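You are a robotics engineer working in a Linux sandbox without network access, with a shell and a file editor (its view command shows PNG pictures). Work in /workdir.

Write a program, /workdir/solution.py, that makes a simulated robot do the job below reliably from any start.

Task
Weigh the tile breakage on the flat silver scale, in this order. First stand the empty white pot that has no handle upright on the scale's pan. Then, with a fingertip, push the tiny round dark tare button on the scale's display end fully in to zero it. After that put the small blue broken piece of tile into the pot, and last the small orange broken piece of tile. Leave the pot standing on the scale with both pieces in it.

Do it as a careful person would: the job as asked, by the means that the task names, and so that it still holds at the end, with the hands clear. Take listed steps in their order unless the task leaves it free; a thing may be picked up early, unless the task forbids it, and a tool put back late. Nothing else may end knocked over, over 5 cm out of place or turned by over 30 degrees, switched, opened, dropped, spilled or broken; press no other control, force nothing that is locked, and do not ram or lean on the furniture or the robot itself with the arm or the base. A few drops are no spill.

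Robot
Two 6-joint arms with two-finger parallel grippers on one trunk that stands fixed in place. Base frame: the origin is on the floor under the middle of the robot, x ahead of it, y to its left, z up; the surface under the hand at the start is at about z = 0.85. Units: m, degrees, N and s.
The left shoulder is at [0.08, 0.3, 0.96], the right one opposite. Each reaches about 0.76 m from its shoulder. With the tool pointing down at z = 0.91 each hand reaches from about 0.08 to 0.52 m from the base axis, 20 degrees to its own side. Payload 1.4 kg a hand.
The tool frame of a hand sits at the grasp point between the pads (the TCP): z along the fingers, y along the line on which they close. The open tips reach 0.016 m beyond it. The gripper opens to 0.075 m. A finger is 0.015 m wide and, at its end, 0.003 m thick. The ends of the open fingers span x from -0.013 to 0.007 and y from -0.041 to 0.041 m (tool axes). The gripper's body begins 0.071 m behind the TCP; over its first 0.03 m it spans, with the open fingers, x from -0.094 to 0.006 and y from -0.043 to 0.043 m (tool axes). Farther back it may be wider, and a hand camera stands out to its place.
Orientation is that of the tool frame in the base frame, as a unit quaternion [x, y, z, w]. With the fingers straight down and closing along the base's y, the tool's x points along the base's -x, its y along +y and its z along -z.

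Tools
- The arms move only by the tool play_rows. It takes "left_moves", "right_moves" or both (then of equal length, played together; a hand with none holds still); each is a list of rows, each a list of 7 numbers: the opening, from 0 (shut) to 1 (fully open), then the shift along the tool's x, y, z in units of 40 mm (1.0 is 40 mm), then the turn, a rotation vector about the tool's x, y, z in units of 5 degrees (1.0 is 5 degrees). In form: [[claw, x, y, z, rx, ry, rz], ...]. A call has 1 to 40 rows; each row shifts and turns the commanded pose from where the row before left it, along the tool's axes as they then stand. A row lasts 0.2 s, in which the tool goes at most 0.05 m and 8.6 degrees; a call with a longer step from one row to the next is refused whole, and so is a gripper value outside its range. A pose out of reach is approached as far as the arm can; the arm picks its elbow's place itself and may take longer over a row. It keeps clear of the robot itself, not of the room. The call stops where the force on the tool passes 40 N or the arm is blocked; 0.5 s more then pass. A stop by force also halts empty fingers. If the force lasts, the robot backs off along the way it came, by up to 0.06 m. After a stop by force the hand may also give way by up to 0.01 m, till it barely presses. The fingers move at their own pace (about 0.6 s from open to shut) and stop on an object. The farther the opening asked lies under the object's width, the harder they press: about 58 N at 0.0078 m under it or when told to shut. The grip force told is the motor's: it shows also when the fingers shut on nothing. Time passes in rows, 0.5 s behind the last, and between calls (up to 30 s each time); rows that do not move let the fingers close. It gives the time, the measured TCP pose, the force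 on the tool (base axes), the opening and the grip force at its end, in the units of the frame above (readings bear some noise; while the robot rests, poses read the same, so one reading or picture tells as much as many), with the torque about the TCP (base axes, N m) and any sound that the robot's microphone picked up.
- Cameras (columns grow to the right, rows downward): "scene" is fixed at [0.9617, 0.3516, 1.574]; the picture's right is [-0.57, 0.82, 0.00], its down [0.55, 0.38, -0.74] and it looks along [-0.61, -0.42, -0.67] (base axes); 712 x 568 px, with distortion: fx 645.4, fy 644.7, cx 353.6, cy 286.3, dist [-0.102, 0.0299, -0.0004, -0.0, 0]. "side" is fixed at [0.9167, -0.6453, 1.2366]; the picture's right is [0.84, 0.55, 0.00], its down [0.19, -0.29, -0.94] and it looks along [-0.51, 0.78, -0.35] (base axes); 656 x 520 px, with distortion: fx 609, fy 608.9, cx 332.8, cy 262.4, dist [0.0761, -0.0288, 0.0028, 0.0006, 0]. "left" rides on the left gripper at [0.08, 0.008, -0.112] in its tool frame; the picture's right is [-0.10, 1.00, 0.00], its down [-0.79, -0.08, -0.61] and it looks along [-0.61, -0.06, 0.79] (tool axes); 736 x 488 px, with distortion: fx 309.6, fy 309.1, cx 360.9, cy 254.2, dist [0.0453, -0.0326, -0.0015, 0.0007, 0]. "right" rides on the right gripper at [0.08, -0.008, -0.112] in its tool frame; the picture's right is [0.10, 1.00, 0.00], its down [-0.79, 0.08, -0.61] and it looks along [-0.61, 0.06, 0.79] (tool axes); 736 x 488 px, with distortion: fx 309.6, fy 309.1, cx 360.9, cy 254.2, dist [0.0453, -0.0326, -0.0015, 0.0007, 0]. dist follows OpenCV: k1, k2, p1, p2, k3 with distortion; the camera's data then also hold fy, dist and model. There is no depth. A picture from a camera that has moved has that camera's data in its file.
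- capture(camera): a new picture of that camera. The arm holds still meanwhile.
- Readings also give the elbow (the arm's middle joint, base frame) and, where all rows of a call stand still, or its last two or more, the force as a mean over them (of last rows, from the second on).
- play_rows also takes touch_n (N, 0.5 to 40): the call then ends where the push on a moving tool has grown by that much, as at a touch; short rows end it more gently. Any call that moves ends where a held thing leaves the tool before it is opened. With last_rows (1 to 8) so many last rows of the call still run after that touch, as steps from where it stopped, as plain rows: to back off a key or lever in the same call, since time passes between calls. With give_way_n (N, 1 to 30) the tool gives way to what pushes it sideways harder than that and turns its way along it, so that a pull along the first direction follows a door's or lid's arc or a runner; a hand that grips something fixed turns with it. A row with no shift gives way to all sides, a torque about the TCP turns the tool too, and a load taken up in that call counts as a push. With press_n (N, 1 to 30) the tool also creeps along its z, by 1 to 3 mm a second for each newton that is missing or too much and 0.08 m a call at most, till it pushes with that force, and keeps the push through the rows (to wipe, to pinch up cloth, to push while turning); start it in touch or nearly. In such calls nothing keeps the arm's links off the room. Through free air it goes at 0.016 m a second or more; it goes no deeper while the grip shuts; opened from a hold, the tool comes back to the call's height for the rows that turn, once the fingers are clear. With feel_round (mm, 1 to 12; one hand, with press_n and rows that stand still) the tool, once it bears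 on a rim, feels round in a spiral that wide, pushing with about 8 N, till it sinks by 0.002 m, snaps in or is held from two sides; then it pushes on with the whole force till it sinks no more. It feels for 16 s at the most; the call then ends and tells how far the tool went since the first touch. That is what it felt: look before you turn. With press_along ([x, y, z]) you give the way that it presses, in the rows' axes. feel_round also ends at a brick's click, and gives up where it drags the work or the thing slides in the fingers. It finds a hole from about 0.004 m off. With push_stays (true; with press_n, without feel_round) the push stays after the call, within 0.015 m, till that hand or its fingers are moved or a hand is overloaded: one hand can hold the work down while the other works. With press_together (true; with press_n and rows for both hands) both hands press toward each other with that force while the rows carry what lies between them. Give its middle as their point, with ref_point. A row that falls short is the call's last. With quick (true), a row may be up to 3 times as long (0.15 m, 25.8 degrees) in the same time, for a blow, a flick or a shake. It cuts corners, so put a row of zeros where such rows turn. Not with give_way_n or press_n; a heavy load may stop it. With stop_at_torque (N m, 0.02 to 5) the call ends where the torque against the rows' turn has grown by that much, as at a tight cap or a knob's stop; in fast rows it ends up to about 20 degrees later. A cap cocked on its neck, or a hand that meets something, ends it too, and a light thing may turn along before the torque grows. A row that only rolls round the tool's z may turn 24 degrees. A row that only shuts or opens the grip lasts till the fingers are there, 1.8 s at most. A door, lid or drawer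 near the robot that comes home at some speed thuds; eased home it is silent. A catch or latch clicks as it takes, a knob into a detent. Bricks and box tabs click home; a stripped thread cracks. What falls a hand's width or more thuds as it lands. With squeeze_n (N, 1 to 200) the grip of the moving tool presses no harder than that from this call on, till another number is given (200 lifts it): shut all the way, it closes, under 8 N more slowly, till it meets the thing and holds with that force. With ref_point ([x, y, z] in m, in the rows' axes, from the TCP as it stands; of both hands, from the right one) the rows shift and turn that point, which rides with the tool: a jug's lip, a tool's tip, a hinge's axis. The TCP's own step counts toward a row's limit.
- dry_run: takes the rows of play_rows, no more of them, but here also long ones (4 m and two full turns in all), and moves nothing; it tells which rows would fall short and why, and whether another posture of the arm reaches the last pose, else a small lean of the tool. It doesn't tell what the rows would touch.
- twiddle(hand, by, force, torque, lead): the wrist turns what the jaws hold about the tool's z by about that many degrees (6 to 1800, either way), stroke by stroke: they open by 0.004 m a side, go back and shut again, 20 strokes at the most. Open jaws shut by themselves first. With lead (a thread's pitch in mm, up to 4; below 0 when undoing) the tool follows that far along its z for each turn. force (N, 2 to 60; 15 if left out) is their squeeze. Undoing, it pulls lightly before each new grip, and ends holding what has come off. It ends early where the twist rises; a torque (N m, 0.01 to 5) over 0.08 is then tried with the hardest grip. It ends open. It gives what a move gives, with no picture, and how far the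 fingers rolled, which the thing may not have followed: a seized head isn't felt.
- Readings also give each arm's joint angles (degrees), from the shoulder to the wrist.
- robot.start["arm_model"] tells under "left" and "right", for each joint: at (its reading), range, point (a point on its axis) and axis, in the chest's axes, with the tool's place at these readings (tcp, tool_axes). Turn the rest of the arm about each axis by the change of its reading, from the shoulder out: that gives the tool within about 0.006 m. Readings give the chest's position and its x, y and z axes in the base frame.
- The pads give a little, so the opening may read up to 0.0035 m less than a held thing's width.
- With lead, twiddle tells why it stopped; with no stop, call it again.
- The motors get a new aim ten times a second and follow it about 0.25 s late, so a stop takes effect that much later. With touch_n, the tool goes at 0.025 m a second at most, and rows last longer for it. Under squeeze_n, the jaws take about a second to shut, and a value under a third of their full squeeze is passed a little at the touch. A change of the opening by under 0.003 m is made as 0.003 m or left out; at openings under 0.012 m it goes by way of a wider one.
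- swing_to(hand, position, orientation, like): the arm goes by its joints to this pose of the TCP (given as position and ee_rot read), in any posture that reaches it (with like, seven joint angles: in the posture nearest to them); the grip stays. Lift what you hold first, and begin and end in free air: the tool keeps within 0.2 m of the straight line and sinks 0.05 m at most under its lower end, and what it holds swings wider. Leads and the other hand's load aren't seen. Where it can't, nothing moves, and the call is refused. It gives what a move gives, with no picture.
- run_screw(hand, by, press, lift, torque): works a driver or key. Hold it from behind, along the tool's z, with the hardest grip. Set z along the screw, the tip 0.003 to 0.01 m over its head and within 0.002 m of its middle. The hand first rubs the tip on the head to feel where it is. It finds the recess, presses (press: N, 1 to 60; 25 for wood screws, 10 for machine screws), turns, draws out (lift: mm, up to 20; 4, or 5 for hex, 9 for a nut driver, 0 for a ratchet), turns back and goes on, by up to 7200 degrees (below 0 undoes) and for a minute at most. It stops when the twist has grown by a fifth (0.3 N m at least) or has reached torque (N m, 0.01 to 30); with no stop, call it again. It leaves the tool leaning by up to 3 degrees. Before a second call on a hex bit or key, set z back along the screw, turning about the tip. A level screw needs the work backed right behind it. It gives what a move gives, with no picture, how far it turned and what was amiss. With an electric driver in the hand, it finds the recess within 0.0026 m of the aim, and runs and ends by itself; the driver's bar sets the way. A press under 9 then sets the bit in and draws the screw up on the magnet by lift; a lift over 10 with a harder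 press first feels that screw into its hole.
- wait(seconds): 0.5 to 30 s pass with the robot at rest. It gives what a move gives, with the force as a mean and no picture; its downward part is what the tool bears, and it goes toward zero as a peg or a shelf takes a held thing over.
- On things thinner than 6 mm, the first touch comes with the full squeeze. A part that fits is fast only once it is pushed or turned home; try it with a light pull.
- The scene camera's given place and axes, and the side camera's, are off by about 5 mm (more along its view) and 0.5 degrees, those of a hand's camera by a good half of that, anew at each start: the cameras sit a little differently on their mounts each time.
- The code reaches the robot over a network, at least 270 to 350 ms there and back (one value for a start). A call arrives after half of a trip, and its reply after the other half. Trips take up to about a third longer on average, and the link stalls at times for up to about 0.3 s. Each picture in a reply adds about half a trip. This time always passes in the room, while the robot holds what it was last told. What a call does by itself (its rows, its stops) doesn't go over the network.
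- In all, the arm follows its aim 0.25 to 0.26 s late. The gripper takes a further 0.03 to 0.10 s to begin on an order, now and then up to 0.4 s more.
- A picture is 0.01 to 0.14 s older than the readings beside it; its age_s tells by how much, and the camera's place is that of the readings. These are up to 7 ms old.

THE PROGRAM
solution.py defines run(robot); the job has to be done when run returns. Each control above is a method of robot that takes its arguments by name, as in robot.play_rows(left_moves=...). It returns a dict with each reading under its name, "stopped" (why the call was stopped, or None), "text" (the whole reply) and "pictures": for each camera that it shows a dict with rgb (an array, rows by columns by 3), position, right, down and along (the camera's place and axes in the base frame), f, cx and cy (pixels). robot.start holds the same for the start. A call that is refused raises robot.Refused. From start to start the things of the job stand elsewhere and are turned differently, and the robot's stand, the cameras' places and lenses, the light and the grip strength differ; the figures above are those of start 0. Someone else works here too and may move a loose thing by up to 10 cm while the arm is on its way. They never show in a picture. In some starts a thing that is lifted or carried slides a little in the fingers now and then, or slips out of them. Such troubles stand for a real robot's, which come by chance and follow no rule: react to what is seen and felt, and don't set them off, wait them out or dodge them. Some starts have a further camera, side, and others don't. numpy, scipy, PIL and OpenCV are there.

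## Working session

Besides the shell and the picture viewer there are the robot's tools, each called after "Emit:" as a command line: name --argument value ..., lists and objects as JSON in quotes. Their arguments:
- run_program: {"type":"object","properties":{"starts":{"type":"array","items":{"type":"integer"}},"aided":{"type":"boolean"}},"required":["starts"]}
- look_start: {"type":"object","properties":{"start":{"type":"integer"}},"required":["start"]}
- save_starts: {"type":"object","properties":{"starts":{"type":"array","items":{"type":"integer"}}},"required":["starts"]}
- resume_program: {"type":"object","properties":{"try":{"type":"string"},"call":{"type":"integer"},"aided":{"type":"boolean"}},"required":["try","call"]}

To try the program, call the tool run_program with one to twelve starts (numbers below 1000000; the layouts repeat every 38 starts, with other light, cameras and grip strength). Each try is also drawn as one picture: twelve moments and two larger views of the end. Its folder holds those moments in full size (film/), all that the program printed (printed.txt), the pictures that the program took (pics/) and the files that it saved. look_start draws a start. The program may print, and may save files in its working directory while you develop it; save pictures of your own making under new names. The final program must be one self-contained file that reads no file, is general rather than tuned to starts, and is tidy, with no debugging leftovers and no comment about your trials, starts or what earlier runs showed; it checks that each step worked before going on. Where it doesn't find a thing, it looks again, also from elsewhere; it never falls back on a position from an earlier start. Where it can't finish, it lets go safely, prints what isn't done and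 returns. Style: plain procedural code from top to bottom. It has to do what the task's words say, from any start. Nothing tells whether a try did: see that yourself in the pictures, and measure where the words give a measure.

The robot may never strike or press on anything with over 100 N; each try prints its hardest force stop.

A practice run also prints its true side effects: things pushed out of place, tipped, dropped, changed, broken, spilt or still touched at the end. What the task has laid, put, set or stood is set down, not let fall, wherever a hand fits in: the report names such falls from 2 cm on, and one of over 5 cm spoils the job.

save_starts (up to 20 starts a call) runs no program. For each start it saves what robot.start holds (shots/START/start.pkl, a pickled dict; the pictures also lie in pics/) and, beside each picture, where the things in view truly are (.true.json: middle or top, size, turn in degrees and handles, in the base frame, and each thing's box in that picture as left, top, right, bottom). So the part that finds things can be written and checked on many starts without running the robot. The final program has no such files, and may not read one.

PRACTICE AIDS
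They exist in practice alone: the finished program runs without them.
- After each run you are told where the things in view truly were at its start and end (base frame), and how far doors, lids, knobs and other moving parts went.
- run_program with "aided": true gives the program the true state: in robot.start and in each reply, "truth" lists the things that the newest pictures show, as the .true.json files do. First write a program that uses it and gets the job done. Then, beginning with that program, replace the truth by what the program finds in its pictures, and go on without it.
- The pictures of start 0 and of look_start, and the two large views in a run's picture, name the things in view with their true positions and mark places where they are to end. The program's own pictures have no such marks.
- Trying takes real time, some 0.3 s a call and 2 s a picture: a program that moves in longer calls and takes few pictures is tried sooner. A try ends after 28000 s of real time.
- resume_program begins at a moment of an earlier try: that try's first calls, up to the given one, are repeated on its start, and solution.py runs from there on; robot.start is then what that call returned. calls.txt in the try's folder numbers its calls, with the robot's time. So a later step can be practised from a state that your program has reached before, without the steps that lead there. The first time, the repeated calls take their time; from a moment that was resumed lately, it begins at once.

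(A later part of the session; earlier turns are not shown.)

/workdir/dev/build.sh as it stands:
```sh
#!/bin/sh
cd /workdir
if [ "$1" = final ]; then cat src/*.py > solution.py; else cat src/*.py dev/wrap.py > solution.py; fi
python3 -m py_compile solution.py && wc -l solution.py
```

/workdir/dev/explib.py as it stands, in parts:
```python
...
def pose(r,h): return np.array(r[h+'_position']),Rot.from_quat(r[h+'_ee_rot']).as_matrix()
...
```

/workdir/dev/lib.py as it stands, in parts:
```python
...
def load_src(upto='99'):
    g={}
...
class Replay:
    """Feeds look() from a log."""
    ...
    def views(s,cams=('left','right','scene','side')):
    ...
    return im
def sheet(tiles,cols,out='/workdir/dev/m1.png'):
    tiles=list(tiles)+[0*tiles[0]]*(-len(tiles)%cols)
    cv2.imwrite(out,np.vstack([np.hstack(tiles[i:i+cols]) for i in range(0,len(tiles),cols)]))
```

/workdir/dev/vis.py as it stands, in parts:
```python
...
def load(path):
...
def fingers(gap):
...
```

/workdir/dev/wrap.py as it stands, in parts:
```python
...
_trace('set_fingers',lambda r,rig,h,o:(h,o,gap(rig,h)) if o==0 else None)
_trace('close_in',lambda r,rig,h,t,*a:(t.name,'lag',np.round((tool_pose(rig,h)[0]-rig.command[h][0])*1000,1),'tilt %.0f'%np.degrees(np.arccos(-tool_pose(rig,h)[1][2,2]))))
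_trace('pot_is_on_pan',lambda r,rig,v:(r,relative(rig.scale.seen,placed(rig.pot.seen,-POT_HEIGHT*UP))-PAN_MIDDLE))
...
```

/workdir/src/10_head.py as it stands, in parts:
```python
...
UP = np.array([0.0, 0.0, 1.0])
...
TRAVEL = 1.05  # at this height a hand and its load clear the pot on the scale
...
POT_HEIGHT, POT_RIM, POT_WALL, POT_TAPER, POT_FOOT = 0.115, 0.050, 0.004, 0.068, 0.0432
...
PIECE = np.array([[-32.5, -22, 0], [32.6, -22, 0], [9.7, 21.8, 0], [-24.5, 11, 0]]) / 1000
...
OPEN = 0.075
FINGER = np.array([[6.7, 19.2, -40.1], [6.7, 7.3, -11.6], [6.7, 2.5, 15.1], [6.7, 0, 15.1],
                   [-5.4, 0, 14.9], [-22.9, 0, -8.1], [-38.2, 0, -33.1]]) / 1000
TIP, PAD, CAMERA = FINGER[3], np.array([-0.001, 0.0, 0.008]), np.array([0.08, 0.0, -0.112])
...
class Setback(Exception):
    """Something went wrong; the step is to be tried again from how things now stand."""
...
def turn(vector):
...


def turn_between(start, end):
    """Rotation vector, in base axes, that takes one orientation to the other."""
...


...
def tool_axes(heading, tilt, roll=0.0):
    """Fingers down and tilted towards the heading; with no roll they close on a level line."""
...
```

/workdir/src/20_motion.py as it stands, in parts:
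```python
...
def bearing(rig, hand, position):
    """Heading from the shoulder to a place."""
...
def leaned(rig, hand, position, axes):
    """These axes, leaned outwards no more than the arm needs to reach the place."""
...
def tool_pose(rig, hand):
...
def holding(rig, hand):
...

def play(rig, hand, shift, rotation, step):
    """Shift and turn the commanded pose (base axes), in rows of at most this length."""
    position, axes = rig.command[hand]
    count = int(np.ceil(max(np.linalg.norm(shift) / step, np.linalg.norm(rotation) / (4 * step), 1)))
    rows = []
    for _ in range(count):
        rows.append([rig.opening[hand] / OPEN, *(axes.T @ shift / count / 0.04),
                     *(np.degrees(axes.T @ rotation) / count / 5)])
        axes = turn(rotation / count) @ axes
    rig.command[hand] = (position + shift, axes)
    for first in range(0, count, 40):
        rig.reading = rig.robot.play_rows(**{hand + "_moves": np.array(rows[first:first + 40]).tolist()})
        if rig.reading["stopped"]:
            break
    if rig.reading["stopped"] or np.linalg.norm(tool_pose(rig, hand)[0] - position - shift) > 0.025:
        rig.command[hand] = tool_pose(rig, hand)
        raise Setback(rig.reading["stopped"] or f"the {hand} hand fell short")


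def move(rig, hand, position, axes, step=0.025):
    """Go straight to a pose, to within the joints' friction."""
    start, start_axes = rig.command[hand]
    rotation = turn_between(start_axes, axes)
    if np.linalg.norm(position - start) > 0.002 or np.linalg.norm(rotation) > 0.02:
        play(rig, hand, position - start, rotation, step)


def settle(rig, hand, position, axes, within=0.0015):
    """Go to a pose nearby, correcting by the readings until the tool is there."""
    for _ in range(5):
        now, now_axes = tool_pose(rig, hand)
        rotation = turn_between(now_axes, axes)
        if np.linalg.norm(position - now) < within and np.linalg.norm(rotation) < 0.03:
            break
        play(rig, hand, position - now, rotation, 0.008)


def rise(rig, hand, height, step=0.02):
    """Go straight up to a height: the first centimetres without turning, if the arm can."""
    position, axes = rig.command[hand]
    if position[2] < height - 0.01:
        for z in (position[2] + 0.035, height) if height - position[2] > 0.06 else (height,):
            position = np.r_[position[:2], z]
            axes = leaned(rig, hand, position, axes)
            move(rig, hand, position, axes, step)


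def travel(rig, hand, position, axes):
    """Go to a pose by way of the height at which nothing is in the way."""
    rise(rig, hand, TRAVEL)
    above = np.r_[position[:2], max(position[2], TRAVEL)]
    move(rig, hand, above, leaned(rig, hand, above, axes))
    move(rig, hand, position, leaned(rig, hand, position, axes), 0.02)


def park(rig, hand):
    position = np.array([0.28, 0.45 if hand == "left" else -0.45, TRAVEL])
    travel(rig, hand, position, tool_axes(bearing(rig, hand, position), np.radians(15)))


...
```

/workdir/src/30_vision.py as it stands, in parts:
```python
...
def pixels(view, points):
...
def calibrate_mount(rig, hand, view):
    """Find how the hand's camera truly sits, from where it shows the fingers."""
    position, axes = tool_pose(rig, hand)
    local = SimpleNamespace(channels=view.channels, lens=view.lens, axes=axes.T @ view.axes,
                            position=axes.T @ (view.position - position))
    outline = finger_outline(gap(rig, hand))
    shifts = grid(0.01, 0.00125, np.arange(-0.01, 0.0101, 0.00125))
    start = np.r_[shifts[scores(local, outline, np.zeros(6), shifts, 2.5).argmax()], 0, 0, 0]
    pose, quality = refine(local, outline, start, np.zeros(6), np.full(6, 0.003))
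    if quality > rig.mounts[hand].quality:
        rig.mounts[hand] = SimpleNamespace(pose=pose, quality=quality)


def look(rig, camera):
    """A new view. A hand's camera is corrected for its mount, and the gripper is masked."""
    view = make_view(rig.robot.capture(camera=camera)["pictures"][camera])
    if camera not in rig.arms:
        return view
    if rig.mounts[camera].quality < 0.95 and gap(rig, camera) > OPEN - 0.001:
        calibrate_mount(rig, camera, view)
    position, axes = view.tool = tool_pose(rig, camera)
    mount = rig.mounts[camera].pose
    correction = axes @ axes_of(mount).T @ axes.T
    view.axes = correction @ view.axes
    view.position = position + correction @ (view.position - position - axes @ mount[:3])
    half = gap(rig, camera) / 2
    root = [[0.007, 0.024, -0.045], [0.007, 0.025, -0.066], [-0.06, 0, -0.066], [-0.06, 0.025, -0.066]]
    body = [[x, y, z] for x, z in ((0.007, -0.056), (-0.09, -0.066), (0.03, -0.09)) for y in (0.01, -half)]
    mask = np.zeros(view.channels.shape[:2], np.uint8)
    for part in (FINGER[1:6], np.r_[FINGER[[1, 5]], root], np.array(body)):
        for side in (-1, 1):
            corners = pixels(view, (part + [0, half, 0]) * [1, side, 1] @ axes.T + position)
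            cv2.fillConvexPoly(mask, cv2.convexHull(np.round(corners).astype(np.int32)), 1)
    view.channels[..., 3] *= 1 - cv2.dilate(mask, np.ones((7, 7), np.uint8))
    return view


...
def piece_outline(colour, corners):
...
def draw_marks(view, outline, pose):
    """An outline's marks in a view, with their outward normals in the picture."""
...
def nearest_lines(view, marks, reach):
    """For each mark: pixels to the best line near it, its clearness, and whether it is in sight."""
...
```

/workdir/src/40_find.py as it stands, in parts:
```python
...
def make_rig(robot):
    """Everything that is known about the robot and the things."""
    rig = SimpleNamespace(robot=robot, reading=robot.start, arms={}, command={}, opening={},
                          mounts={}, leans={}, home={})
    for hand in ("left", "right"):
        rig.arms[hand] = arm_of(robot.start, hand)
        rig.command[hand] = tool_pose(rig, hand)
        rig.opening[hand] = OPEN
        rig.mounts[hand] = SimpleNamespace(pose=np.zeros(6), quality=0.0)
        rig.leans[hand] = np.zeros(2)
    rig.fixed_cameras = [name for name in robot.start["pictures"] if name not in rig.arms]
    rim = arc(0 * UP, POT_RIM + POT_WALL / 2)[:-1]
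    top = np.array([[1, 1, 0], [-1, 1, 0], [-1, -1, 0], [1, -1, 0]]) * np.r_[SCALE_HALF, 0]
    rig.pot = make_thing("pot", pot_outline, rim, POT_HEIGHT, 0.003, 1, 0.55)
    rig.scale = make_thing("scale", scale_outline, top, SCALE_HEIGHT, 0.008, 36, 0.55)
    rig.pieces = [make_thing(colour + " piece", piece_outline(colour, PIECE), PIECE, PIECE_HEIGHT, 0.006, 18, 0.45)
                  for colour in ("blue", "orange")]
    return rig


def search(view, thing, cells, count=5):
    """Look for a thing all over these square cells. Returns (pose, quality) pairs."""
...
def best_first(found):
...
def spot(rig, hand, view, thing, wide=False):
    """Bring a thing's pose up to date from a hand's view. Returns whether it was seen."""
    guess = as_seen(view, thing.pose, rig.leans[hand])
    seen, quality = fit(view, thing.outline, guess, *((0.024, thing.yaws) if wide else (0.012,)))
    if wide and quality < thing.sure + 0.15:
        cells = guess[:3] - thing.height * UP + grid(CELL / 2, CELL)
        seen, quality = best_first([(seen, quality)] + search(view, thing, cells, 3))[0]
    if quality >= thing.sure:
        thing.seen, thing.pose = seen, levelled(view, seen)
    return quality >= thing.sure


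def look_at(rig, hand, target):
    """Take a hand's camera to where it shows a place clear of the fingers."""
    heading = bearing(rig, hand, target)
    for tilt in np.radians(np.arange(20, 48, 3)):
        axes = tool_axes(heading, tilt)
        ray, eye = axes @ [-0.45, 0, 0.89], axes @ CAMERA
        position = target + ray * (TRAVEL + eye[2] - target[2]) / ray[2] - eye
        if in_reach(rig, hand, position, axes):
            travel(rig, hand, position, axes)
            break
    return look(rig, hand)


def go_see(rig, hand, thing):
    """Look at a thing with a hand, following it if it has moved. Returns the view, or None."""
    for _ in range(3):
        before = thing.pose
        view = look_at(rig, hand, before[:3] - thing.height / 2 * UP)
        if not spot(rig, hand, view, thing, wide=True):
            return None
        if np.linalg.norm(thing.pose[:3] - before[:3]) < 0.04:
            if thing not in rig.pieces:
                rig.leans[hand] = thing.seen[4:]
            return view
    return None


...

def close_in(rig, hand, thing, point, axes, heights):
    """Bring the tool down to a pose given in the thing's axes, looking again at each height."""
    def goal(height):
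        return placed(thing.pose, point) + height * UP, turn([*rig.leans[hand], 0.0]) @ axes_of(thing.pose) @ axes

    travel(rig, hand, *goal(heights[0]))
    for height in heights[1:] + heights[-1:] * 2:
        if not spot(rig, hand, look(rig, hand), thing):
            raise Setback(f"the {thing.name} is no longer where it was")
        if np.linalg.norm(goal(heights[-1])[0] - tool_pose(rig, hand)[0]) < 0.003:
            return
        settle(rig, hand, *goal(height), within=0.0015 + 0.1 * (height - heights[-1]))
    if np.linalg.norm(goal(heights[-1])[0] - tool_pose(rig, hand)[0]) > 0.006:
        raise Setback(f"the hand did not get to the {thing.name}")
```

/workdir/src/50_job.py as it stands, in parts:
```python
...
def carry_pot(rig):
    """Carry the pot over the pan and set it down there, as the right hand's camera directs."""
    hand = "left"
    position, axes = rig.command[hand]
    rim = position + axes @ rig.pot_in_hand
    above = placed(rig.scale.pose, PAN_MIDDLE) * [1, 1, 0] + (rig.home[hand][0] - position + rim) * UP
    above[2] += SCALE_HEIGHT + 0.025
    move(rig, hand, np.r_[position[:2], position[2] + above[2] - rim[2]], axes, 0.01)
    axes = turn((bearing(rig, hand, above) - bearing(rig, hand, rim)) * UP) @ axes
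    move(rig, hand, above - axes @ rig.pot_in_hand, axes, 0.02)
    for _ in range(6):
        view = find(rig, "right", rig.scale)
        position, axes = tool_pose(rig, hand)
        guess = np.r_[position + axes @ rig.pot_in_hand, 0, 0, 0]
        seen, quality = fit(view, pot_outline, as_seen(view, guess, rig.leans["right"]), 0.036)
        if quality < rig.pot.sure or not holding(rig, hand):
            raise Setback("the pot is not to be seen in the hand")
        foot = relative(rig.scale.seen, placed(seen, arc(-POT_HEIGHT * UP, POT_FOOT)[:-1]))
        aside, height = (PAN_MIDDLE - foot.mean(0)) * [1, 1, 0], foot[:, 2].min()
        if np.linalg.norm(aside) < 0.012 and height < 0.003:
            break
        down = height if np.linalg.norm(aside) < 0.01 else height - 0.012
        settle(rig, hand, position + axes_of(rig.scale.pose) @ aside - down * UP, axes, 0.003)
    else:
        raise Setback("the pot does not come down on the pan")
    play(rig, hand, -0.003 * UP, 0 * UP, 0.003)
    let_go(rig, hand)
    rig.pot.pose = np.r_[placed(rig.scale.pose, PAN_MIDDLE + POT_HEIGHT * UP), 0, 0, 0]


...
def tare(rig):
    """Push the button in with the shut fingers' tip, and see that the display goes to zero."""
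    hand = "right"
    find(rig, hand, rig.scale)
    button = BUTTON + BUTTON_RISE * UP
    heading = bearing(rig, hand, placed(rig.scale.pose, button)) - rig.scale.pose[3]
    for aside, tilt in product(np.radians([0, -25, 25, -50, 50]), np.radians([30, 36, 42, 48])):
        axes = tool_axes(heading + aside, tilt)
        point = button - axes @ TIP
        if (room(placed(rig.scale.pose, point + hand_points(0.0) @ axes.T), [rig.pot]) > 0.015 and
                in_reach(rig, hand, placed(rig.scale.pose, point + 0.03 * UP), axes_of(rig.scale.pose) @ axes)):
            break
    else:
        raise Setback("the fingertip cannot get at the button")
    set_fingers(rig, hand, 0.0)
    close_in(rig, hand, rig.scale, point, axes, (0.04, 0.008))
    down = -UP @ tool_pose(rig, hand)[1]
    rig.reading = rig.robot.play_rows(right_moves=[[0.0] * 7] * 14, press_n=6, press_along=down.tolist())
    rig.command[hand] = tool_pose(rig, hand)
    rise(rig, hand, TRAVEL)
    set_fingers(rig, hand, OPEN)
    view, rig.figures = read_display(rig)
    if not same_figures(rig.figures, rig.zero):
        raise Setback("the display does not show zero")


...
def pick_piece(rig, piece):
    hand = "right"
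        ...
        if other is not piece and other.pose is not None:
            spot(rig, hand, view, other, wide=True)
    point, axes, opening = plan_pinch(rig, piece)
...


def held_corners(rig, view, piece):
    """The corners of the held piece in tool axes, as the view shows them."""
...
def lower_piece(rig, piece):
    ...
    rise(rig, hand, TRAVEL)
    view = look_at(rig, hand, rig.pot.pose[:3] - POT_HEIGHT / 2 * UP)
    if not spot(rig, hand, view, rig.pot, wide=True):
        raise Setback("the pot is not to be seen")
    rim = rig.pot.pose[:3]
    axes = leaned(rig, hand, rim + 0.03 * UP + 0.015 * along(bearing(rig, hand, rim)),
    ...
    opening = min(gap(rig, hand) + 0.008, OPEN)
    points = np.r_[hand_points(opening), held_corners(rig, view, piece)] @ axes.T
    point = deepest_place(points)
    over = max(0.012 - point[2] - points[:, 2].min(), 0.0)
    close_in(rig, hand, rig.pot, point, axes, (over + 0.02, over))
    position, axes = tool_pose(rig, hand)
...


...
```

Emit:
run_program --starts '[0,23]' --aided true

```text
start 0: the program ran to its end; ended at 141 s after 81 calls; force stops 0; side effects: offcut is still touched; picture: runs/006_start0/film.png
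truly, at the start (base frame, m): mixing pot middle [0.544, 0.225, 0.908], turned -106.0 degrees; kitchen scale pan top [0.558, -0.05, 0.868], turned -90.0 degrees; kitchen scale tare button middle [0.454, -0.105, 0.869], slid to -0.0 (shut 0.0, open 0.002); broken tile piece middle [0.48, -0.191, 0.859], turned -13.0 degrees; broken tile piece middle [0.593, -0.26, 0.859], turned 11.0 degrees; kitchen scale middle [0.54, -0.05, 0.859], turned -90.0 degrees; tool drawer middle [0.638, 0.475, 0.698], slid to 0.0 (shut 0.0, open 0.36); sanding block middle [0.75, -0.37, 0.865], turned -5.0 degrees; cloth drawer middle [0.638, -0.07, 0.698], slid to 0.0 (shut 0.0, open 0.36); sample drawer middle [0.638, -0.54, 0.698], slid to 0.0 (shut 0.0, open 0.36); hand mould middle [0.79, 0.32, 0.867], turned -90.0 degrees; sponge middle [0.74, -0.5, 0.866]; flower tile middle [0.77, -0.15, 0.859], turned -92.0 degrees; ring stencil middle [0.78, 0.1, 0.883], turned -86.0 degrees; paint brush middle [0.57, -0.7, 0.858], turned -85.0 degrees; unpressed blue-faced cake middle [0.77, 0.55, 0.863], turned -87.0 degrees
truly, at the end (base frame, m): mixing pot middle [0.566, -0.052, 0.926], turned -138.0 degrees; kitchen scale pan top [0.558, -0.05, 0.868], turned -90.0 degrees; kitchen scale tare button middle [0.454, -0.105, 0.869], slid to -0.0 (shut 0.0, open 0.002); broken tile piece middle [0.272, -0.451, 1.045], turned -37.0 degrees; broken tile piece middle [0.593, -0.26, 0.859], turned 11.0 degrees; paint brush middle [0.57, -0.7, 0.858], turned -85.0 degrees
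truly, parts that move: kitchen scale tare button slides from 0 (shut) to 2 (open) mm: -0 at the start, -0 to 2 on the way, -0 at the end; tool drawer slides from 0 (shut) to 360 (open) mm: 0 at the start, 0 to 0 on the way, 0 at the end; cloth drawer slides from 0 (shut) to 360 (open) mm: 0 at the start, 0 to 0 on the way, 0 at the end; sample drawer slides from 0 (shut) to 360 (open) mm: 0 at the start, 0 to 0 on the way, 0 at the end
Could not put the blue piece into the pot: the right hand fell short
Could not put the blue piece into the pot: the pot is not to be seen
Could not put the blue piece into the pot: the pot is not to be seen
Could not put the blue piece into the pot: the pot is not to be seen
Could not put the blue piece into the pot: the pot is not to be seen
Could not put the blue piece into the pot: the pot is not to be seen
Not done: put the blue piece into the pot; put the orange piece into the pot

start 23: the program ran to its end; ended at 132 s after 65 calls; force stops 0; side effects: offcut is still touched; picture: runs/006_start23/film.png
truly, at the start (base frame, m): mixing pot middle [0.51, 0.237, 0.908], turned -65.0 degrees; kitchen scale pan top [0.558, -0.05, 0.868], turned -90.0 degrees; kitchen scale tare button middle [0.454, -0.105, 0.869], slid to -0.0 (shut 0.0, open 0.002); broken tile piece middle [0.573, -0.195, 0.859], turned -80.0 degrees; broken tile piece middle [0.644, -0.293, 0.859], turned -67.0 degrees; kitchen scale middle [0.54, -0.05, 0.859], turned -90.0 degrees; sanding block middle [0.75, -0.37, 0.865], turned -5.0 degrees; cloth drawer middle [0.638, -0.07, 0.698], slid to 0.0 (shut 0.0, open 0.36); sample drawer middle [0.638, -0.54, 0.698], slid to 0.0 (shut 0.0, open 0.36); sponge middle [0.74, -0.5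, 0.866]; flower tile middle [0.77, -0.15, 0.859], turned -92.0 degrees; tool drawer middle [0.638, 0.475, 0.698], slid to 0.0 (shut 0.0, open 0.36); paint brush middle [0.57, -0.7, 0.858], turned -85.0 degrees
truly, at the end (base frame, m): mixing pot middle [0.565, -0.05, 0.926], turned -100.0 degrees; kitchen scale pan top [0.558, -0.05, 0.868], turned -90.0 degrees; kitchen scale tare button middle [0.454, -0.105, 0.869], slid to -0.0 (shut 0.0, open 0.002); broken tile piece middle [0.272, -0.464, 1.041], turned -155.0 degrees; broken tile piece middle [0.644, -0.293, 0.859], turned -67.0 degrees; paint brush middle [0.57, -0.7, 0.858], turned -85.0 degrees
truly, parts that move: kitchen scale tare button slides from 0 (shut) to 2 (open) mm: -0 at the start, -0 to 2 on the way, -0 at the end; cloth drawer slides from 0 (shut) to 360 (open) mm: 0 at the start, 0 to 0 on the way, 0 at the end; sample drawer slides from 0 (shut) to 360 (open) mm: 0 at the start, 0 to 0 on the way, 0 at the end; tool drawer slides from 0 (shut) to 360 (open) mm: 0 at the start, 0 to 0 on the way, 0 at the end
Could not put the blue piece into the pot: the right hand fell short
Could not put the blue piece into the pot: the pot is not to be seen
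Could not put the blue piece into the pot: the pot is not to be seen
Could not put the blue piece into the pot: the pot is not to be seen
Could not put the blue piece into the pot: the pot is not to be seen
Could not put the blue piece into the pot: the pot is not to be seen
Not done: put the blue piece into the pot; put the orange piece into the pot
```

```bash
cd /workdir; cut -c1-190 runs/006_start0/notes.txt; wc -l src/*
```

```text
[8] search pot [([0.54, 0.23], 0.91), ([0.406, 0.156], 0.3), ([0.761, -0.392], 0.28)]
[8] search pot [([0.545, 0.211], 0.9), ([0.817, -0.112], 0.45), ([0.838, 0.2], 0.4)]
[8] search scale [([0.53, -0.046], 0.86), ([0.74, -0.42], 0.48), ([0.504, -0.046], 0.44)]
[8] search scale [([0.543, -0.061], 0.86), ([0.779, 0.381], 0.51), ([0.769, 0.541], 0.48)]
[8] search blue piece [([0.466, -0.186], 0.68), ([0.815, -0.084], 0.35), ([0.735, -0.299], 0.31)]
[8] search blue piece [([0.479, -0.197], 0.66), ([0.748, 0.137], 0.45), ([0.741, 0.037], 0.38)]
[8] search orange piece [([0.578, -0.256], 0.84), ([0.758, -0.363], 0.52), ([0.699, -0.354], 0.45)]
[8] search orange piece [([0.593, -0.268], 0.78), ([0.748, 0.074], 0.39), ([0.792, 0.101], 0.35)]
[10] fit spot scale q 0.86 moved [4.6, -8.2, -11.0] yaw -0.4 lean [0.4, 2.6]
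[12] fit spot pot q 0.92 moved [5.7, -3.4, -0.9] yaw 0.0 lean [0.4, -1.4]
[16] fit spot pot q 0.80 moved [1.9, -0.9, 2.3] yaw 0.0 lean [-0.0, -1.7]
[22] fit spot pot q 0.74 moved [-0.1, -0.3, -0.0] yaw 0.0 lean [-0.1, -1.4]
[22] close_in pot lag [-0.0, 0.0, 0.1] tilt 48
[23] set_fingers left 0.0 0.0047
[27] fit spot scale q 0.78 moved [0.9, -1.9, -0.0] yaw -0.1 lean [0.5, 2.7]
[27] fit carry_pot pot q 0.81 moved [-2.8, -0.8, -9.8] yaw 0.0 lean [1.7, 2.3]
[30] fit spot scale q 0.77 moved [-0.1, -0.4, 0.1] yaw -0.1 lean [0.4, 2.7]
[30] fit carry_pot pot q 0.88 moved [-2.1, -0.5, -10.1] yaw 0.0 lean [1.5, 2.0]
[36] fit spot scale q 0.80 moved [0.8, 0.7, -1.5] yaw 0.0 lean [0.6, 2.9]
[36] fit spot pot q 0.94 moved [5.0, -4.3, 0.3] yaw 0.0 lean [0.2, 2.6]
[36] pot_is_on_pan True [0.0044, -0.0049, 0.002]
[36] same_figures False 0.2157 std 0.2839 0.2571
[38] fit spot scale q 0.80 moved [0.6, 1.0, -0.6] yaw 0.1 lean [1.0, 3.1]
[39] set_fingers right 0.0 0.0
[42] fit spot scale q 0.88 moved [-3.2, 1.9, 2.0] yaw -0.4 lean [0.5, 2.6]
[46] fit spot scale q 0.83 moved [-1.5, 1.4, 0.9] yaw 0.3 lean [0.5, 2.6]
[52] fit spot scale q 0.85 moved [0.6, -0.9, 0.9] yaw -0.1 lean [0.5, 2.4]
[52] close_in scale lag [-2.7, -0.9, -7.2] tilt 28
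[53] HEARD ['heard: click']
[58] fit spot scale q 0.81 moved [4.2, -1.1, -3.0] yaw 0.7 lean [1.0, 3.1]
[58] same_figures True 0.9933 std 0.2629 0.2571
[60] fit spot blue q 0.70 moved [17.7, -11.0, -5.7] yaw 0.5 lean [1.3, 2.0]
[60] fit spot orange q 0.29 moved [12.7, -14.4, -1.0] yaw -3.2 lean [0.4, 3.6]
[60] search orange piece [([0.696, -0.391], 0.54), ([0.698, -0.392], 0.54), ([0.655, -0.221], 0.3)]
[60] plan_pinch open 0.0638 tilt 20 roll 0 dir 90
[64] fit spot blue q 0.71 moved [1.1, 4.4, 4.0] yaw -0.3 lean [1.2, 1.9]
[70] fit spot blue q 0.72 moved [-0.2, 2.2, 0.1] yaw 0.3 lean [0.8, 1.9]
[70] close_in blue piece lag [-2.9, -1.6, -13.8] tilt 17
[71] set_fingers right 0.0 0.0428
[76] fit spot pot q 0.44 moved [4.8, 8.3, 1.6] yaw 0.0 lean [-2.7, 6.4]
[76] search pot [([0.553, -0.063], 0.44), ([0.53, -0.098], 0.3), ([0.562, -0.234], 0.19)]
[77] fit spot pot q 0.44 moved [-0.9, 1.3, 0.8] yaw -0.0 lean [2.3, 1.8]
[77] search pot [([0.553, -0.063], 0.44), ([0.75, -0.137], 0.35), ([0.528, -0.099], 0.3)]
[78] fit spot pot q 0.46 moved [-7.6, -3.3, 0.8] yaw -0.0 lean [5.1, -2.6]
[78] search pot [([0.554, -0.061], 0.45), ([0.75, -0.137], 0.34), ([0.529, -0.099], 0.29)]
[79] fit spot pot q 0.44 moved [-1.1, 3.4, 0.7] yaw -0.0 lean [0.8, 1.5]
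[79] search pot [([0.56, -0.056], 0.45), ([0.75, -0.138], 0.33), ([0.53, -0.098], 0.3)]
[80] fit spot pot q 0.44 moved [3.5, 6.6, 1.3] yaw 0.0 lean [-1.6, 5.2]
[80] search pot [([0.554, -0.063], 0.45), ([0.53, -0.098], 0.29), ([0.564, -0.237], 0.2)]
  131 src/10_head.py
  134 src/20_motion.py
  231 src/30_vision.py
  133 src/40_find.py
  263 src/50_job.py
  892 total
```

```bash
cd /workdir; cat > dev/calls.py <<'E'
import sys,pickle,numpy as np
from scipy.spatial.transform import Rotation as R
L=pickle.load(open(f'/workdir/runs/{sys.argv[1]}/log.pkl','rb')); a,b=int(sys.argv[2]),int(sys.argv[3])
for i,(n,k,r) in enumerate(L):
    if not a<=i<=b: continue
    if n=='capture': print(i,'cap',k['camera']); continue
    if n=='start': continue
    h='left' if 'left_moves' in k else 'right'; m=np.array(k.get(h+'_moves',[[0]*7]))
    A=R.from_quat(r[h+'_ee_rot']).as_matrix()
    extra=[l for l in r['text'].split('chest axes')[1].split('\n')[1:] if l.strip()]
    print(i,h[0],len(m),'rows len %.0f turn %.0f'%(np.linalg.norm(m[:,1:4],axis=1).sum()*40,np.linalg.norm(m[:,4:],axis=1).sum()*5),'p',r[h+'_position'],'tilt %.0f hd %.0f'%(np.degrees(np.arccos(-A[2,2])),np.degrees(np.arctan2(-A[0,1],A[1,1]))),'gap',r[h+'_finger_gap'],'F',r[h+'_wrist_force'],'q',np.round(r[h+'_joint angles']).astype(int).tolist(),*[e[:150] for e in extra])
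E
cat > dev/ov.py <<'E'
"""ov.py run idx... : whole pictures with the fits made in them"""
import sys; sys.path.insert(0,'/workdir/dev')
from lib import *
G=load_src(); globals().update(G)
run=sys.argv[1]; want=[int(a) for a in sys.argv[2:]]
R=Replay(G,run); F=pickle.load(open(f'/workdir/runs/{run}/fits.pkl','rb')); tiles=[]
OUT=dict(pot=pot_outline,scale=scale_outline,blue=piece_outline('blue',PIECE),orange=piece_outline('orange',PIECE))
for i,c,v in R.views():
    if i not in want: continue
    im=np.ascontiguousarray(v.rgb[...,::-1]); txt=f'{i} {c}'
    for k,who,nm,g,p,q,pos,ax in F:
        if k!=i: continue
        v.position,v.axes=pos,ax
        m=draw_marks(v,OUT[nm],p); o,cl,vis=nearest_lines(v,m,1.5); txt+=f' {nm} {q:.2f}'
        for a,oo,cc,vv in zip(m.at,o,cl,vis):
            if np.abs(a).max()<2000: cv2.circle(im,(int(a[0]*16),int(a[1]*16)),18,(255,0,255) if not vv else (0,255,0) if cc*np.exp(-.5*(oo/1.2)**2)>0.5 else (0,0,255),-1,cv2.LINE_AA,4)
    t=np.zeros((488,736,3),np.uint8); s=min(1,488/im.shape[0],736/im.shape[1]); im=cv2.resize(im,None,fx=s,fy=s); t[:im.shape[0],:im.shape[1]]=im
    cv2.putText(t,txt,(3,16),0,0.55,(0,255,255),1,cv2.LINE_AA); tiles.append(t)
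sheet(tiles,2 if len(tiles)>1 else 1)
E
python3 dev/calls.py 006_start0 60 76; python3 dev/calls.py 006_start23 50 62; python3 dev/ov.py 006_start0 27 60 64 70 76 22
```

```text
60 cap right
61 r 3 rows len 0 turn 0 p [0.3004, -0.23, 1.0374] tilt 19 hd 16 gap 0.0647 F [2.3, 0.1, 1.5] q [16, -11, 0, 101, 71, 90, 1]
62 r 8 rows len 188 turn 26 p [0.4835, -0.1937, 1.0375] tilt 20 hd -10 gap 0.0647 F [-7.7, -1.7, -5.2] q [14, 33, 0, 48, 80, 97, 23]
63 r 8 rows len 143 turn 4 p [0.4833, -0.1968, 0.8966] tilt 16 hd -10 gap 0.0647 F [0.1, 0.5, 2.3] q [14, 33, 0, 81, 52, 97, 23]
64 cap right
65 r 4 rows len 31 turn 1 p [0.4828, -0.1952, 0.8645] tilt 17 hd -11 gap 0.0647 F [5.5, 1.4, 1.2] q [14, 34, 0, 86, 45, 97, 24]
66 r 1 rows len 2 turn 0 p [0.4828, -0.1951, 0.8643] tilt 17 hd -11 gap 0.0647 F [-3.0, -0.9, 1.2] q [14, 34, 0, 86, 45, 97, 24]
67 r 1 rows len 2 turn 0 p [0.483, -0.1957, 0.8644] tilt 17 hd -11 gap 0.0647 F [-1.6, -0.8, -0.5] q [14, 34, 0, 86, 45, 97, 24]
68 r 1 rows len 2 turn 0 p [0.4828, -0.1954, 0.8644] tilt 17 hd -11 gap 0.0647 F [-7.2, -2.0, -1.1] q [14, 34, 0, 86, 45, 97, 24]
69 r 1 rows len 2 turn 0 p [0.4835, -0.1937, 0.8665] tilt 17 hd -11 gap 0.0647 F [-6.0, -1.6, -0.5] q [14, 34, 0, 85, 45, 97, 24]
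70 cap right
71 r 3 rows len 0 turn 0 p [0.4841, -0.1929, 0.8667] tilt 17 hd -11 gap 0.0428 F [-1.1, 0.3, 0.3] q [14, 34, 0, 85, 45, 96, 24]
72 r 2 rows len 35 turn 0 p [0.4809, -0.1928, 0.8896] tilt 15 hd -11 gap 0.0428 F [0.2, -0.4, -2.6] q [14, 34, 0, 80, 52, 96, 24]
73 r 2 rows len 35 turn 0 p [0.4806, -0.193, 0.9242] tilt 15 hd -11 gap 0.0428 F [-4.8, -2.4, -4.2] q [14, 33, 0, 74, 60, 96, 24]
74 r 7 rows len 125 turn 6 p [0.4797, -0.1927, 1.0607] tilt 22 hd -11 gap 0.0428 F [-7.7, -2.1, -5.2] q [14, 32, 0, 44, 83, 96, 25]
75 r 7 rows len 83 turn 36 p [0.4589, -0.1145, 1.0577] tilt 23 hd 24 gap 0.0428 F [-8.1, -4.4, -7.7] q [25, 31, 0, 47, 78, 90, 1]
76 cap right
50 r 7 rows len 161 turn 32 p [0.5615, -0.1936, 1.0377] tilt 33 hd 39 gap 0.075 F [-6.4, -0.3, -1.6] q [10, 42, 0, 37, 71, 76, -27]
51 r 8 rows len 140 turn 10 p [0.5622, -0.1937, 0.9005] tilt 25 hd 39 gap 0.075 F [3.0, 0.9, 2.0] q [10, 47, 0, 58, 55, 76, -27]
52 cap right
53 r 5 rows len 35 turn 2 p [0.5648, -0.1935, 0.8655] tilt 25 hd 41 gap 0.075 F [-4.9, -1.6, 1.1] q [10, 48, 0, 63, 48, 76, -28]
54 cap right
55 r 3 rows len 0 turn 0 p [0.5647, -0.1926, 0.8649] tilt 25 hd 41 gap 0.0573 F [-2.0, 0.0, 2.1] q [10, 48, 0, 63, 48, 76, -28]
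56 r 2 rows len 35 turn 0 p [0.5611, -0.1934, 0.8874] tilt 24 hd 41 gap 0.0573 F [-6.1, -1.6, -2.5] q [10, 48, 0, 57, 55, 76, -28]
57 r 7 rows len 140 turn 12 p [0.5656, -0.1924, 1.0199] tilt 33 hd 41 gap 0.0573 F [-6.9, -0.6, -5.9] q [10, 42, 0, 41, 67, 76, -28]
58 r 2 rows len 30 turn 2 p [0.5632, -0.1938, 1.0571] tilt 35 hd 41 gap 0.0573 F [-11.7, -1.9, -8.2] q [10, 42, 0, 32, 73, 76, -28]
59 r 6 rows len 137 turn 20 p [0.4589, -0.1079, 1.0506] tilt 24 hd 26 gap 0.0573 F [-2.0, -1.8, -3.9] q [26, 31, 0, 49, 76, 90, 0]
60 cap right
61 cap right
62 cap right
```

View /workdir/dev/m1.png

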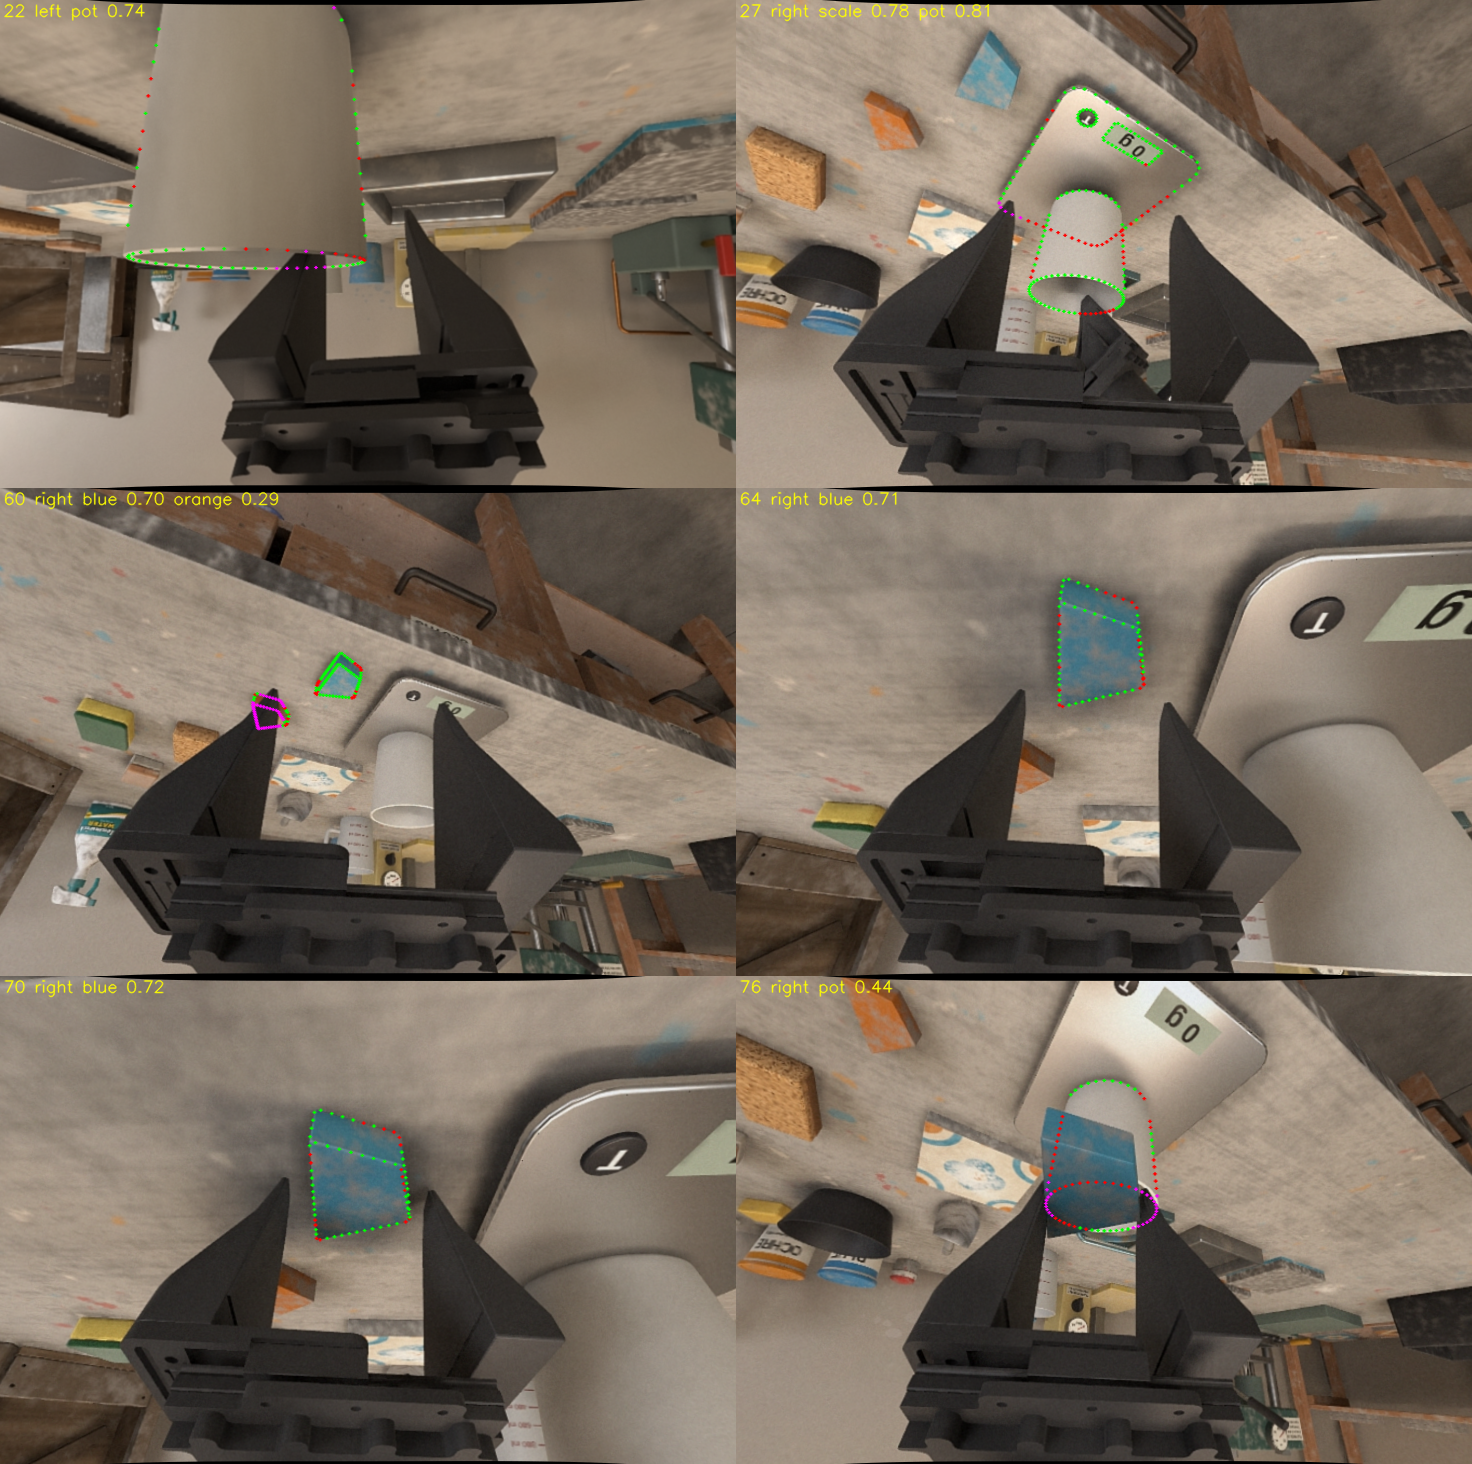

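```bash
cd /workdir; python3 - <<'E'
s=open('src/20_motion.py').read()
a=s.index('def play('); b=s.index('def travel(')
s=s[:a]+'''def move(rig, hand, position, axes, step=0.025):
    """Go straight to a pose, to within the joints' friction, in rows of at most this length.

    The way is taken from the readings, so the arm's sag is made up for. The rows are in the
    commanded axes, which are therefore kept track of.
    """
    now, now_axes = tool_pose(rig, hand)
    shift, rotation = position - now, turn_between(now_axes, axes)
    commanded, rows = rig.commanded[hand], []
    count = int(np.ceil(max(np.linalg.norm(shift) / step, np.linalg.norm(rotation) / (4 * step), 1)))
    for _ in range(count):
        rows.append([rig.opening[hand] / OPEN, *(commanded.T @ shift / count / 0.04),
                     *(np.degrees(commanded.T @ rotation) / count / 5)])
        commanded = turn(rotation / count) @ commanded
    for first in range(0, count, 40):
        rig.reading = rig.robot.play_rows(**{hand + "_moves": np.array(rows[first:first + 40]).tolist()})
        if rig.reading["stopped"]:
            break
    end, end_axes = tool_pose(rig, hand)
    if rig.reading["stopped"] or np.linalg.norm(end - position) > 0.03:
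        rig.commanded[hand] = end_axes @ now_axes.T @ rig.commanded[hand]
        raise Setback(rig.reading["stopped"] or f"the {hand} hand fell short")
    rig.commanded[hand] = commanded


def settle(rig, hand, position, axes, within, step=0.008):
    """Go to a pose, correcting until the readings say that the tool is there."""
    for _ in range(6):
        now, now_axes = tool_pose(rig, hand)
        if np.linalg.norm(position - now) < within and np.linalg.norm(turn_between(now_axes, axes)) < 0.02 + 4 * within:
            break
        move(rig, hand, position, axes, step)


def rise(rig, hand, height, step=0.02):
    """Go straight up to a height: the first centimetres without turning, if the arm can."""
    position, axes = tool_pose(rig, hand)
    if height - position[2] > 0.06:
        move(rig, hand, position + 0.04 * UP, leaned(rig, hand, position + 0.04 * UP, axes), step)
    if height - position[2] > 0.012:
        position[2] = height
        settle(rig, hand, position, leaned(rig, hand, position, axes), 0.015, 0.02)


'''+s[b:]
a=s.index('def travel('); b=s.index('def park(')
s=s[:a]+'''def travel(rig, hand, position, axes):
    """Go to a pose by way of the height at which nothing is in the way."""
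    rise(rig, hand, TRAVEL)
    above = np.r_[position[:2], max(position[2], TRAVEL)]
    settle(rig, hand, above, leaned(rig, hand, above, axes), 0.02, 0.025)
    if position[2] < TRAVEL - 0.005:
        move(rig, hand, position, leaned(rig, hand, position, axes), 0.02)


'''+s[b:]
open('src/20_motion.py','w').write(s)

s=open('src/30_vision.py').read()
a=s.index('    for part in (FINGER[1:6]'); b=s.index('    view.channels[..., 3] *=')
s=s[:a]+'''    parts = [(part + np.array([0, half, 0])) * [1, side, 1]
             for part in (FINGER[1:6], np.r_[FINGER[[1, 5]], root], body) for side in (-1, 1)]
    for part in parts + ([] if load is None else [load]):
        corners = pixels(view, part @ axes.T + position)
        cv2.fillConvexPoly(mask, cv2.convexHull(np.round(corners).astype(np.int32)), 1)
'''+s[b:]
s=s.replace('''def look(rig, camera):
    """A new view. A hand's camera is corrected for its mount, and the gripper is masked."""''','''def look(rig, camera, load=None):
    """A new view. A hand's camera is corrected for its mount; the gripper and its load are masked."""''')
open('src/30_vision.py','w').write(s)

s=open('src/40_find.py').read()
s=s.replace('command={}','commanded={}').replace('rig.command[hand] = tool_pose(rig, hand)','rig.commanded[hand] = tool_pose(rig, hand)[1]')
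s=s.replace('''        seen, quality = best_first([(seen, quality)] + search(view, thing, cells, 3))[0]
''','''        nearby = [result for result in search(view, thing, cells, 3)
                  if np.linalg.norm(result[0][:3] - guess[:3]) < 0.15]
        seen, quality = best_first([(seen, quality)] + nearby)[0]
''')
s=s.replace('''def look_at(rig, hand, target):
    """Take a hand's camera to where it shows a place clear of the fingers."""
    heading = bearing(rig, hand, target)
    for tilt in np.radians(np.arange(20, 48, 3)):
        axes = tool_axes(heading, tilt)
        ray, eye = axes @ [-0.45, 0, 0.89], axes @ CAMERA
''','''def look_at(rig, hand, thing):
    """Take a hand's camera to where it shows a thing clear of the fingers and their load."""
    target = thing.pose[:3] - thing.height / 2 * UP
    slant = 0.12 if holding(rig, hand) else 0.28 if thing in rig.pieces else 0.5
    for tilt in np.radians(np.arange(20, 60, 3)):
        axes = tool_axes(bearing(rig, hand, target), tilt)
        ray, eye = axes @ [-slant, 0, 1], axes @ CAMERA
''')
s=s.replace('view = look_at(rig, hand, before[:3] - thing.height / 2 * UP)','view = look_at(rig, hand, thing)')
s=s.replace('def close_in(rig, hand, thing, point, axes, heights):','def close_in(rig, hand, thing, point, axes, heights, load=None):').replace('if not spot(rig, hand, look(rig, hand), thing):','if not spot(rig, hand, look(rig, hand, load), thing):')
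s=s.replace('0.006, 18, 0.45)','0.006, 18, 0.5)')
open('src/40_find.py','w').write(s)

s=open('src/50_job.py').read()
s=s.replace('position, axes = rig.command[hand]','position, axes = tool_pose(rig, hand)')
s=s.replace('''    move(rig, hand, np.r_[position[:2], position[2] + above[2] - rim[2]], axes, 0.01)
''','''    settle(rig, hand, np.r_[position[:2], position[2] + above[2] - rim[2]], axes, 0.005, 0.01)
''')
s=s.replace("    play(rig, hand, -0.003 * UP, 0 * UP, 0.003)\n","    move(rig, hand, position - 0.003 * UP, axes)\n")
s=s.replace("down = -UP @ tool_pose(rig, hand)[1]","down = -UP @ rig.commanded[hand]").replace("    rig.command[hand] = tool_pose(rig, hand)\n","")
s=s.replace('''    view = look_at(rig, hand, rig.pot.pose[:3] - POT_HEIGHT / 2 * UP)
    if not spot(rig, hand, view, rig.pot, wide=True):
        raise Setback("the pot is not to be seen")
''','''    load = held_corners(rig, look(rig, hand), piece)
''')
s=s.replace("held_corners(rig, view, piece)] @ axes.T","load] @ axes.T").replace("(over + 0.02, over))","(over + 0.02, over), load)")
s=s.replace("spot(rig, hand, view, other, wide=True)","spot(rig, hand, view, other, wide=True)")
open('src/50_job.py','w').write(s)
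s=open('dev/wrap.py').read()
s=s.replace("'lag',np.round((tool_pose(rig,h)[0]-rig.command[h][0])*1000,1),","")
open('dev/wrap.py','w').write(s)
E
grep -n "command\b" src/*; dev/build.sh
```

```text
941 solution.py
```

Emit:
run_program --starts '[0,23]' --aided true

```text
start 0: the program ran to its end; ended at 203 s after 118 calls; force stops 0; side effects: none; picture: runs/007_start0/film.png
truly, at the start (base frame, m): mixing pot middle [0.544, 0.225, 0.908], turned -106.0 degrees; kitchen scale pan top [0.558, -0.05, 0.868], turned -90.0 degrees; kitchen scale tare button middle [0.454, -0.105, 0.869], slid to -0.0 (shut 0.0, open 0.002); broken tile piece middle [0.48, -0.191, 0.859], turned -13.0 degrees; broken tile piece middle [0.593, -0.26, 0.859], turned 11.0 degrees; kitchen scale middle [0.54, -0.05, 0.859], turned -90.0 degrees; tool drawer middle [0.638, 0.475, 0.698], slid to 0.0 (shut 0.0, open 0.36); sanding block middle [0.75, -0.37, 0.865], turned -5.0 degrees; cloth drawer middle [0.638, -0.07, 0.698], slid to 0.0 (shut 0.0, open 0.36); sample drawer middle [0.638, -0.54, 0.698], slid to 0.0 (shut 0.0, open 0.36); hand mould middle [0.79, 0.32, 0.867], turned -90.0 degrees; sponge middle [0.74, -0.5, 0.866]; flower tile middle [0.77, -0.15, 0.859], turned -92.0 degrees; ring stencil middle [0.78, 0.1, 0.883], turned -86.0 degrees; paint brush middle [0.57, -0.7, 0.858], turned -85.0 degrees; unpressed blue-faced cake middle [0.77, 0.55, 0.863], turned -87.0 degrees
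truly, at the end (base frame, m): mixing pot middle [0.567, -0.044, 0.926], turned -140.0 degrees; kitchen scale pan top [0.558, -0.05, 0.868], turned -90.0 degrees; kitchen scale tare button middle [0.454, -0.105, 0.869], slid to -0.0 (shut 0.0, open 0.002); broken tile piece middle [0.568, -0.036, 0.881], turned 38.0 degrees; broken tile piece middle [0.568, -0.043, 0.899], turned 36.0 degrees; paint brush middle [0.57, -0.7, 0.858], turned -85.0 degrees
truly, parts that move: kitchen scale tare button slides from 0 (shut) to 2 (open) mm: -0 at the start, -0 to 2 on the way, -0 at the end; tool drawer slides from 0 (shut) to 360 (open) mm: 0 at the start, 0 to 0 on the way, 0 at the end; cloth drawer slides from 0 (shut) to 360 (open) mm: 0 at the start, 0 to 0 on the way, 0 at the end; sample drawer slides from 0 (shut) to 360 (open) mm: 0 at the start, 0 to 0 on the way, 0 at the end
Could not put the orange piece into the pot: the right hand fell short

start 23: the program ran to its end; ended at 229 s after 127 calls; force stops 0; side effects: none; picture: runs/007_start23/film.png
truly, at the start (base frame, m): mixing pot middle [0.51, 0.237, 0.908], turned -65.0 degrees; kitchen scale pan top [0.558, -0.05, 0.868], turned -90.0 degrees; kitchen scale tare button middle [0.454, -0.105, 0.869], slid to -0.0 (shut 0.0, open 0.002); broken tile piece middle [0.573, -0.195, 0.859], turned -80.0 degrees; broken tile piece middle [0.644, -0.293, 0.859], turned -67.0 degrees; kitchen scale middle [0.54, -0.05, 0.859], turned -90.0 degrees; sanding block middle [0.75, -0.37, 0.865], turned -5.0 degrees; cloth drawer middle [0.638, -0.07, 0.698], slid to 0.0 (shut 0.0, open 0.36); sample drawer middle [0.638, -0.54, 0.698], slid to 0.0 (shut 0.0, open 0.36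); sponge middle [0.74, -0.5, 0.866]; flower tile middle [0.77, -0.15, 0.859], turned -92.0 degrees; tool drawer middle [0.638, 0.475, 0.698], slid to 0.0 (shut 0.0, open 0.36); paint brush middle [0.57, -0.7, 0.858], turned -85.0 degrees
truly, at the end (base frame, m): mixing pot middle [0.566, -0.047, 0.926], turned -99.0 degrees; kitchen scale pan top [0.558, -0.05, 0.868], turned -90.0 degrees; kitchen scale tare button middle [0.454, -0.105, 0.869], slid to -0.0 (shut 0.0, open 0.002); broken tile piece middle [0.578, -0.05, 0.881], turned -98.0 degrees; broken tile piece middle [0.559, -0.041, 0.899], turned 3.0 degrees; paint brush middle [0.57, -0.7, 0.858], turned -85.0 degrees
truly, parts that move: kitchen scale tare button slides from 0 (shut) to 2 (open) mm: -0 at the start, -0 to 2 on the way, -0 at the end; cloth drawer slides from 0 (shut) to 360 (open) mm: 0 at the start, 0 to 0 on the way, 0 at the end; sample drawer slides from 0 (shut) to 360 (open) mm: 0 at the start, 0 to 0 on the way, 0 at the end; tool drawer slides from 0 (shut) to 360 (open) mm: 0 at the start, 0 to 0 on the way, 0 at the end
Could not put the orange piece into the pot: the right hand fell short
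```

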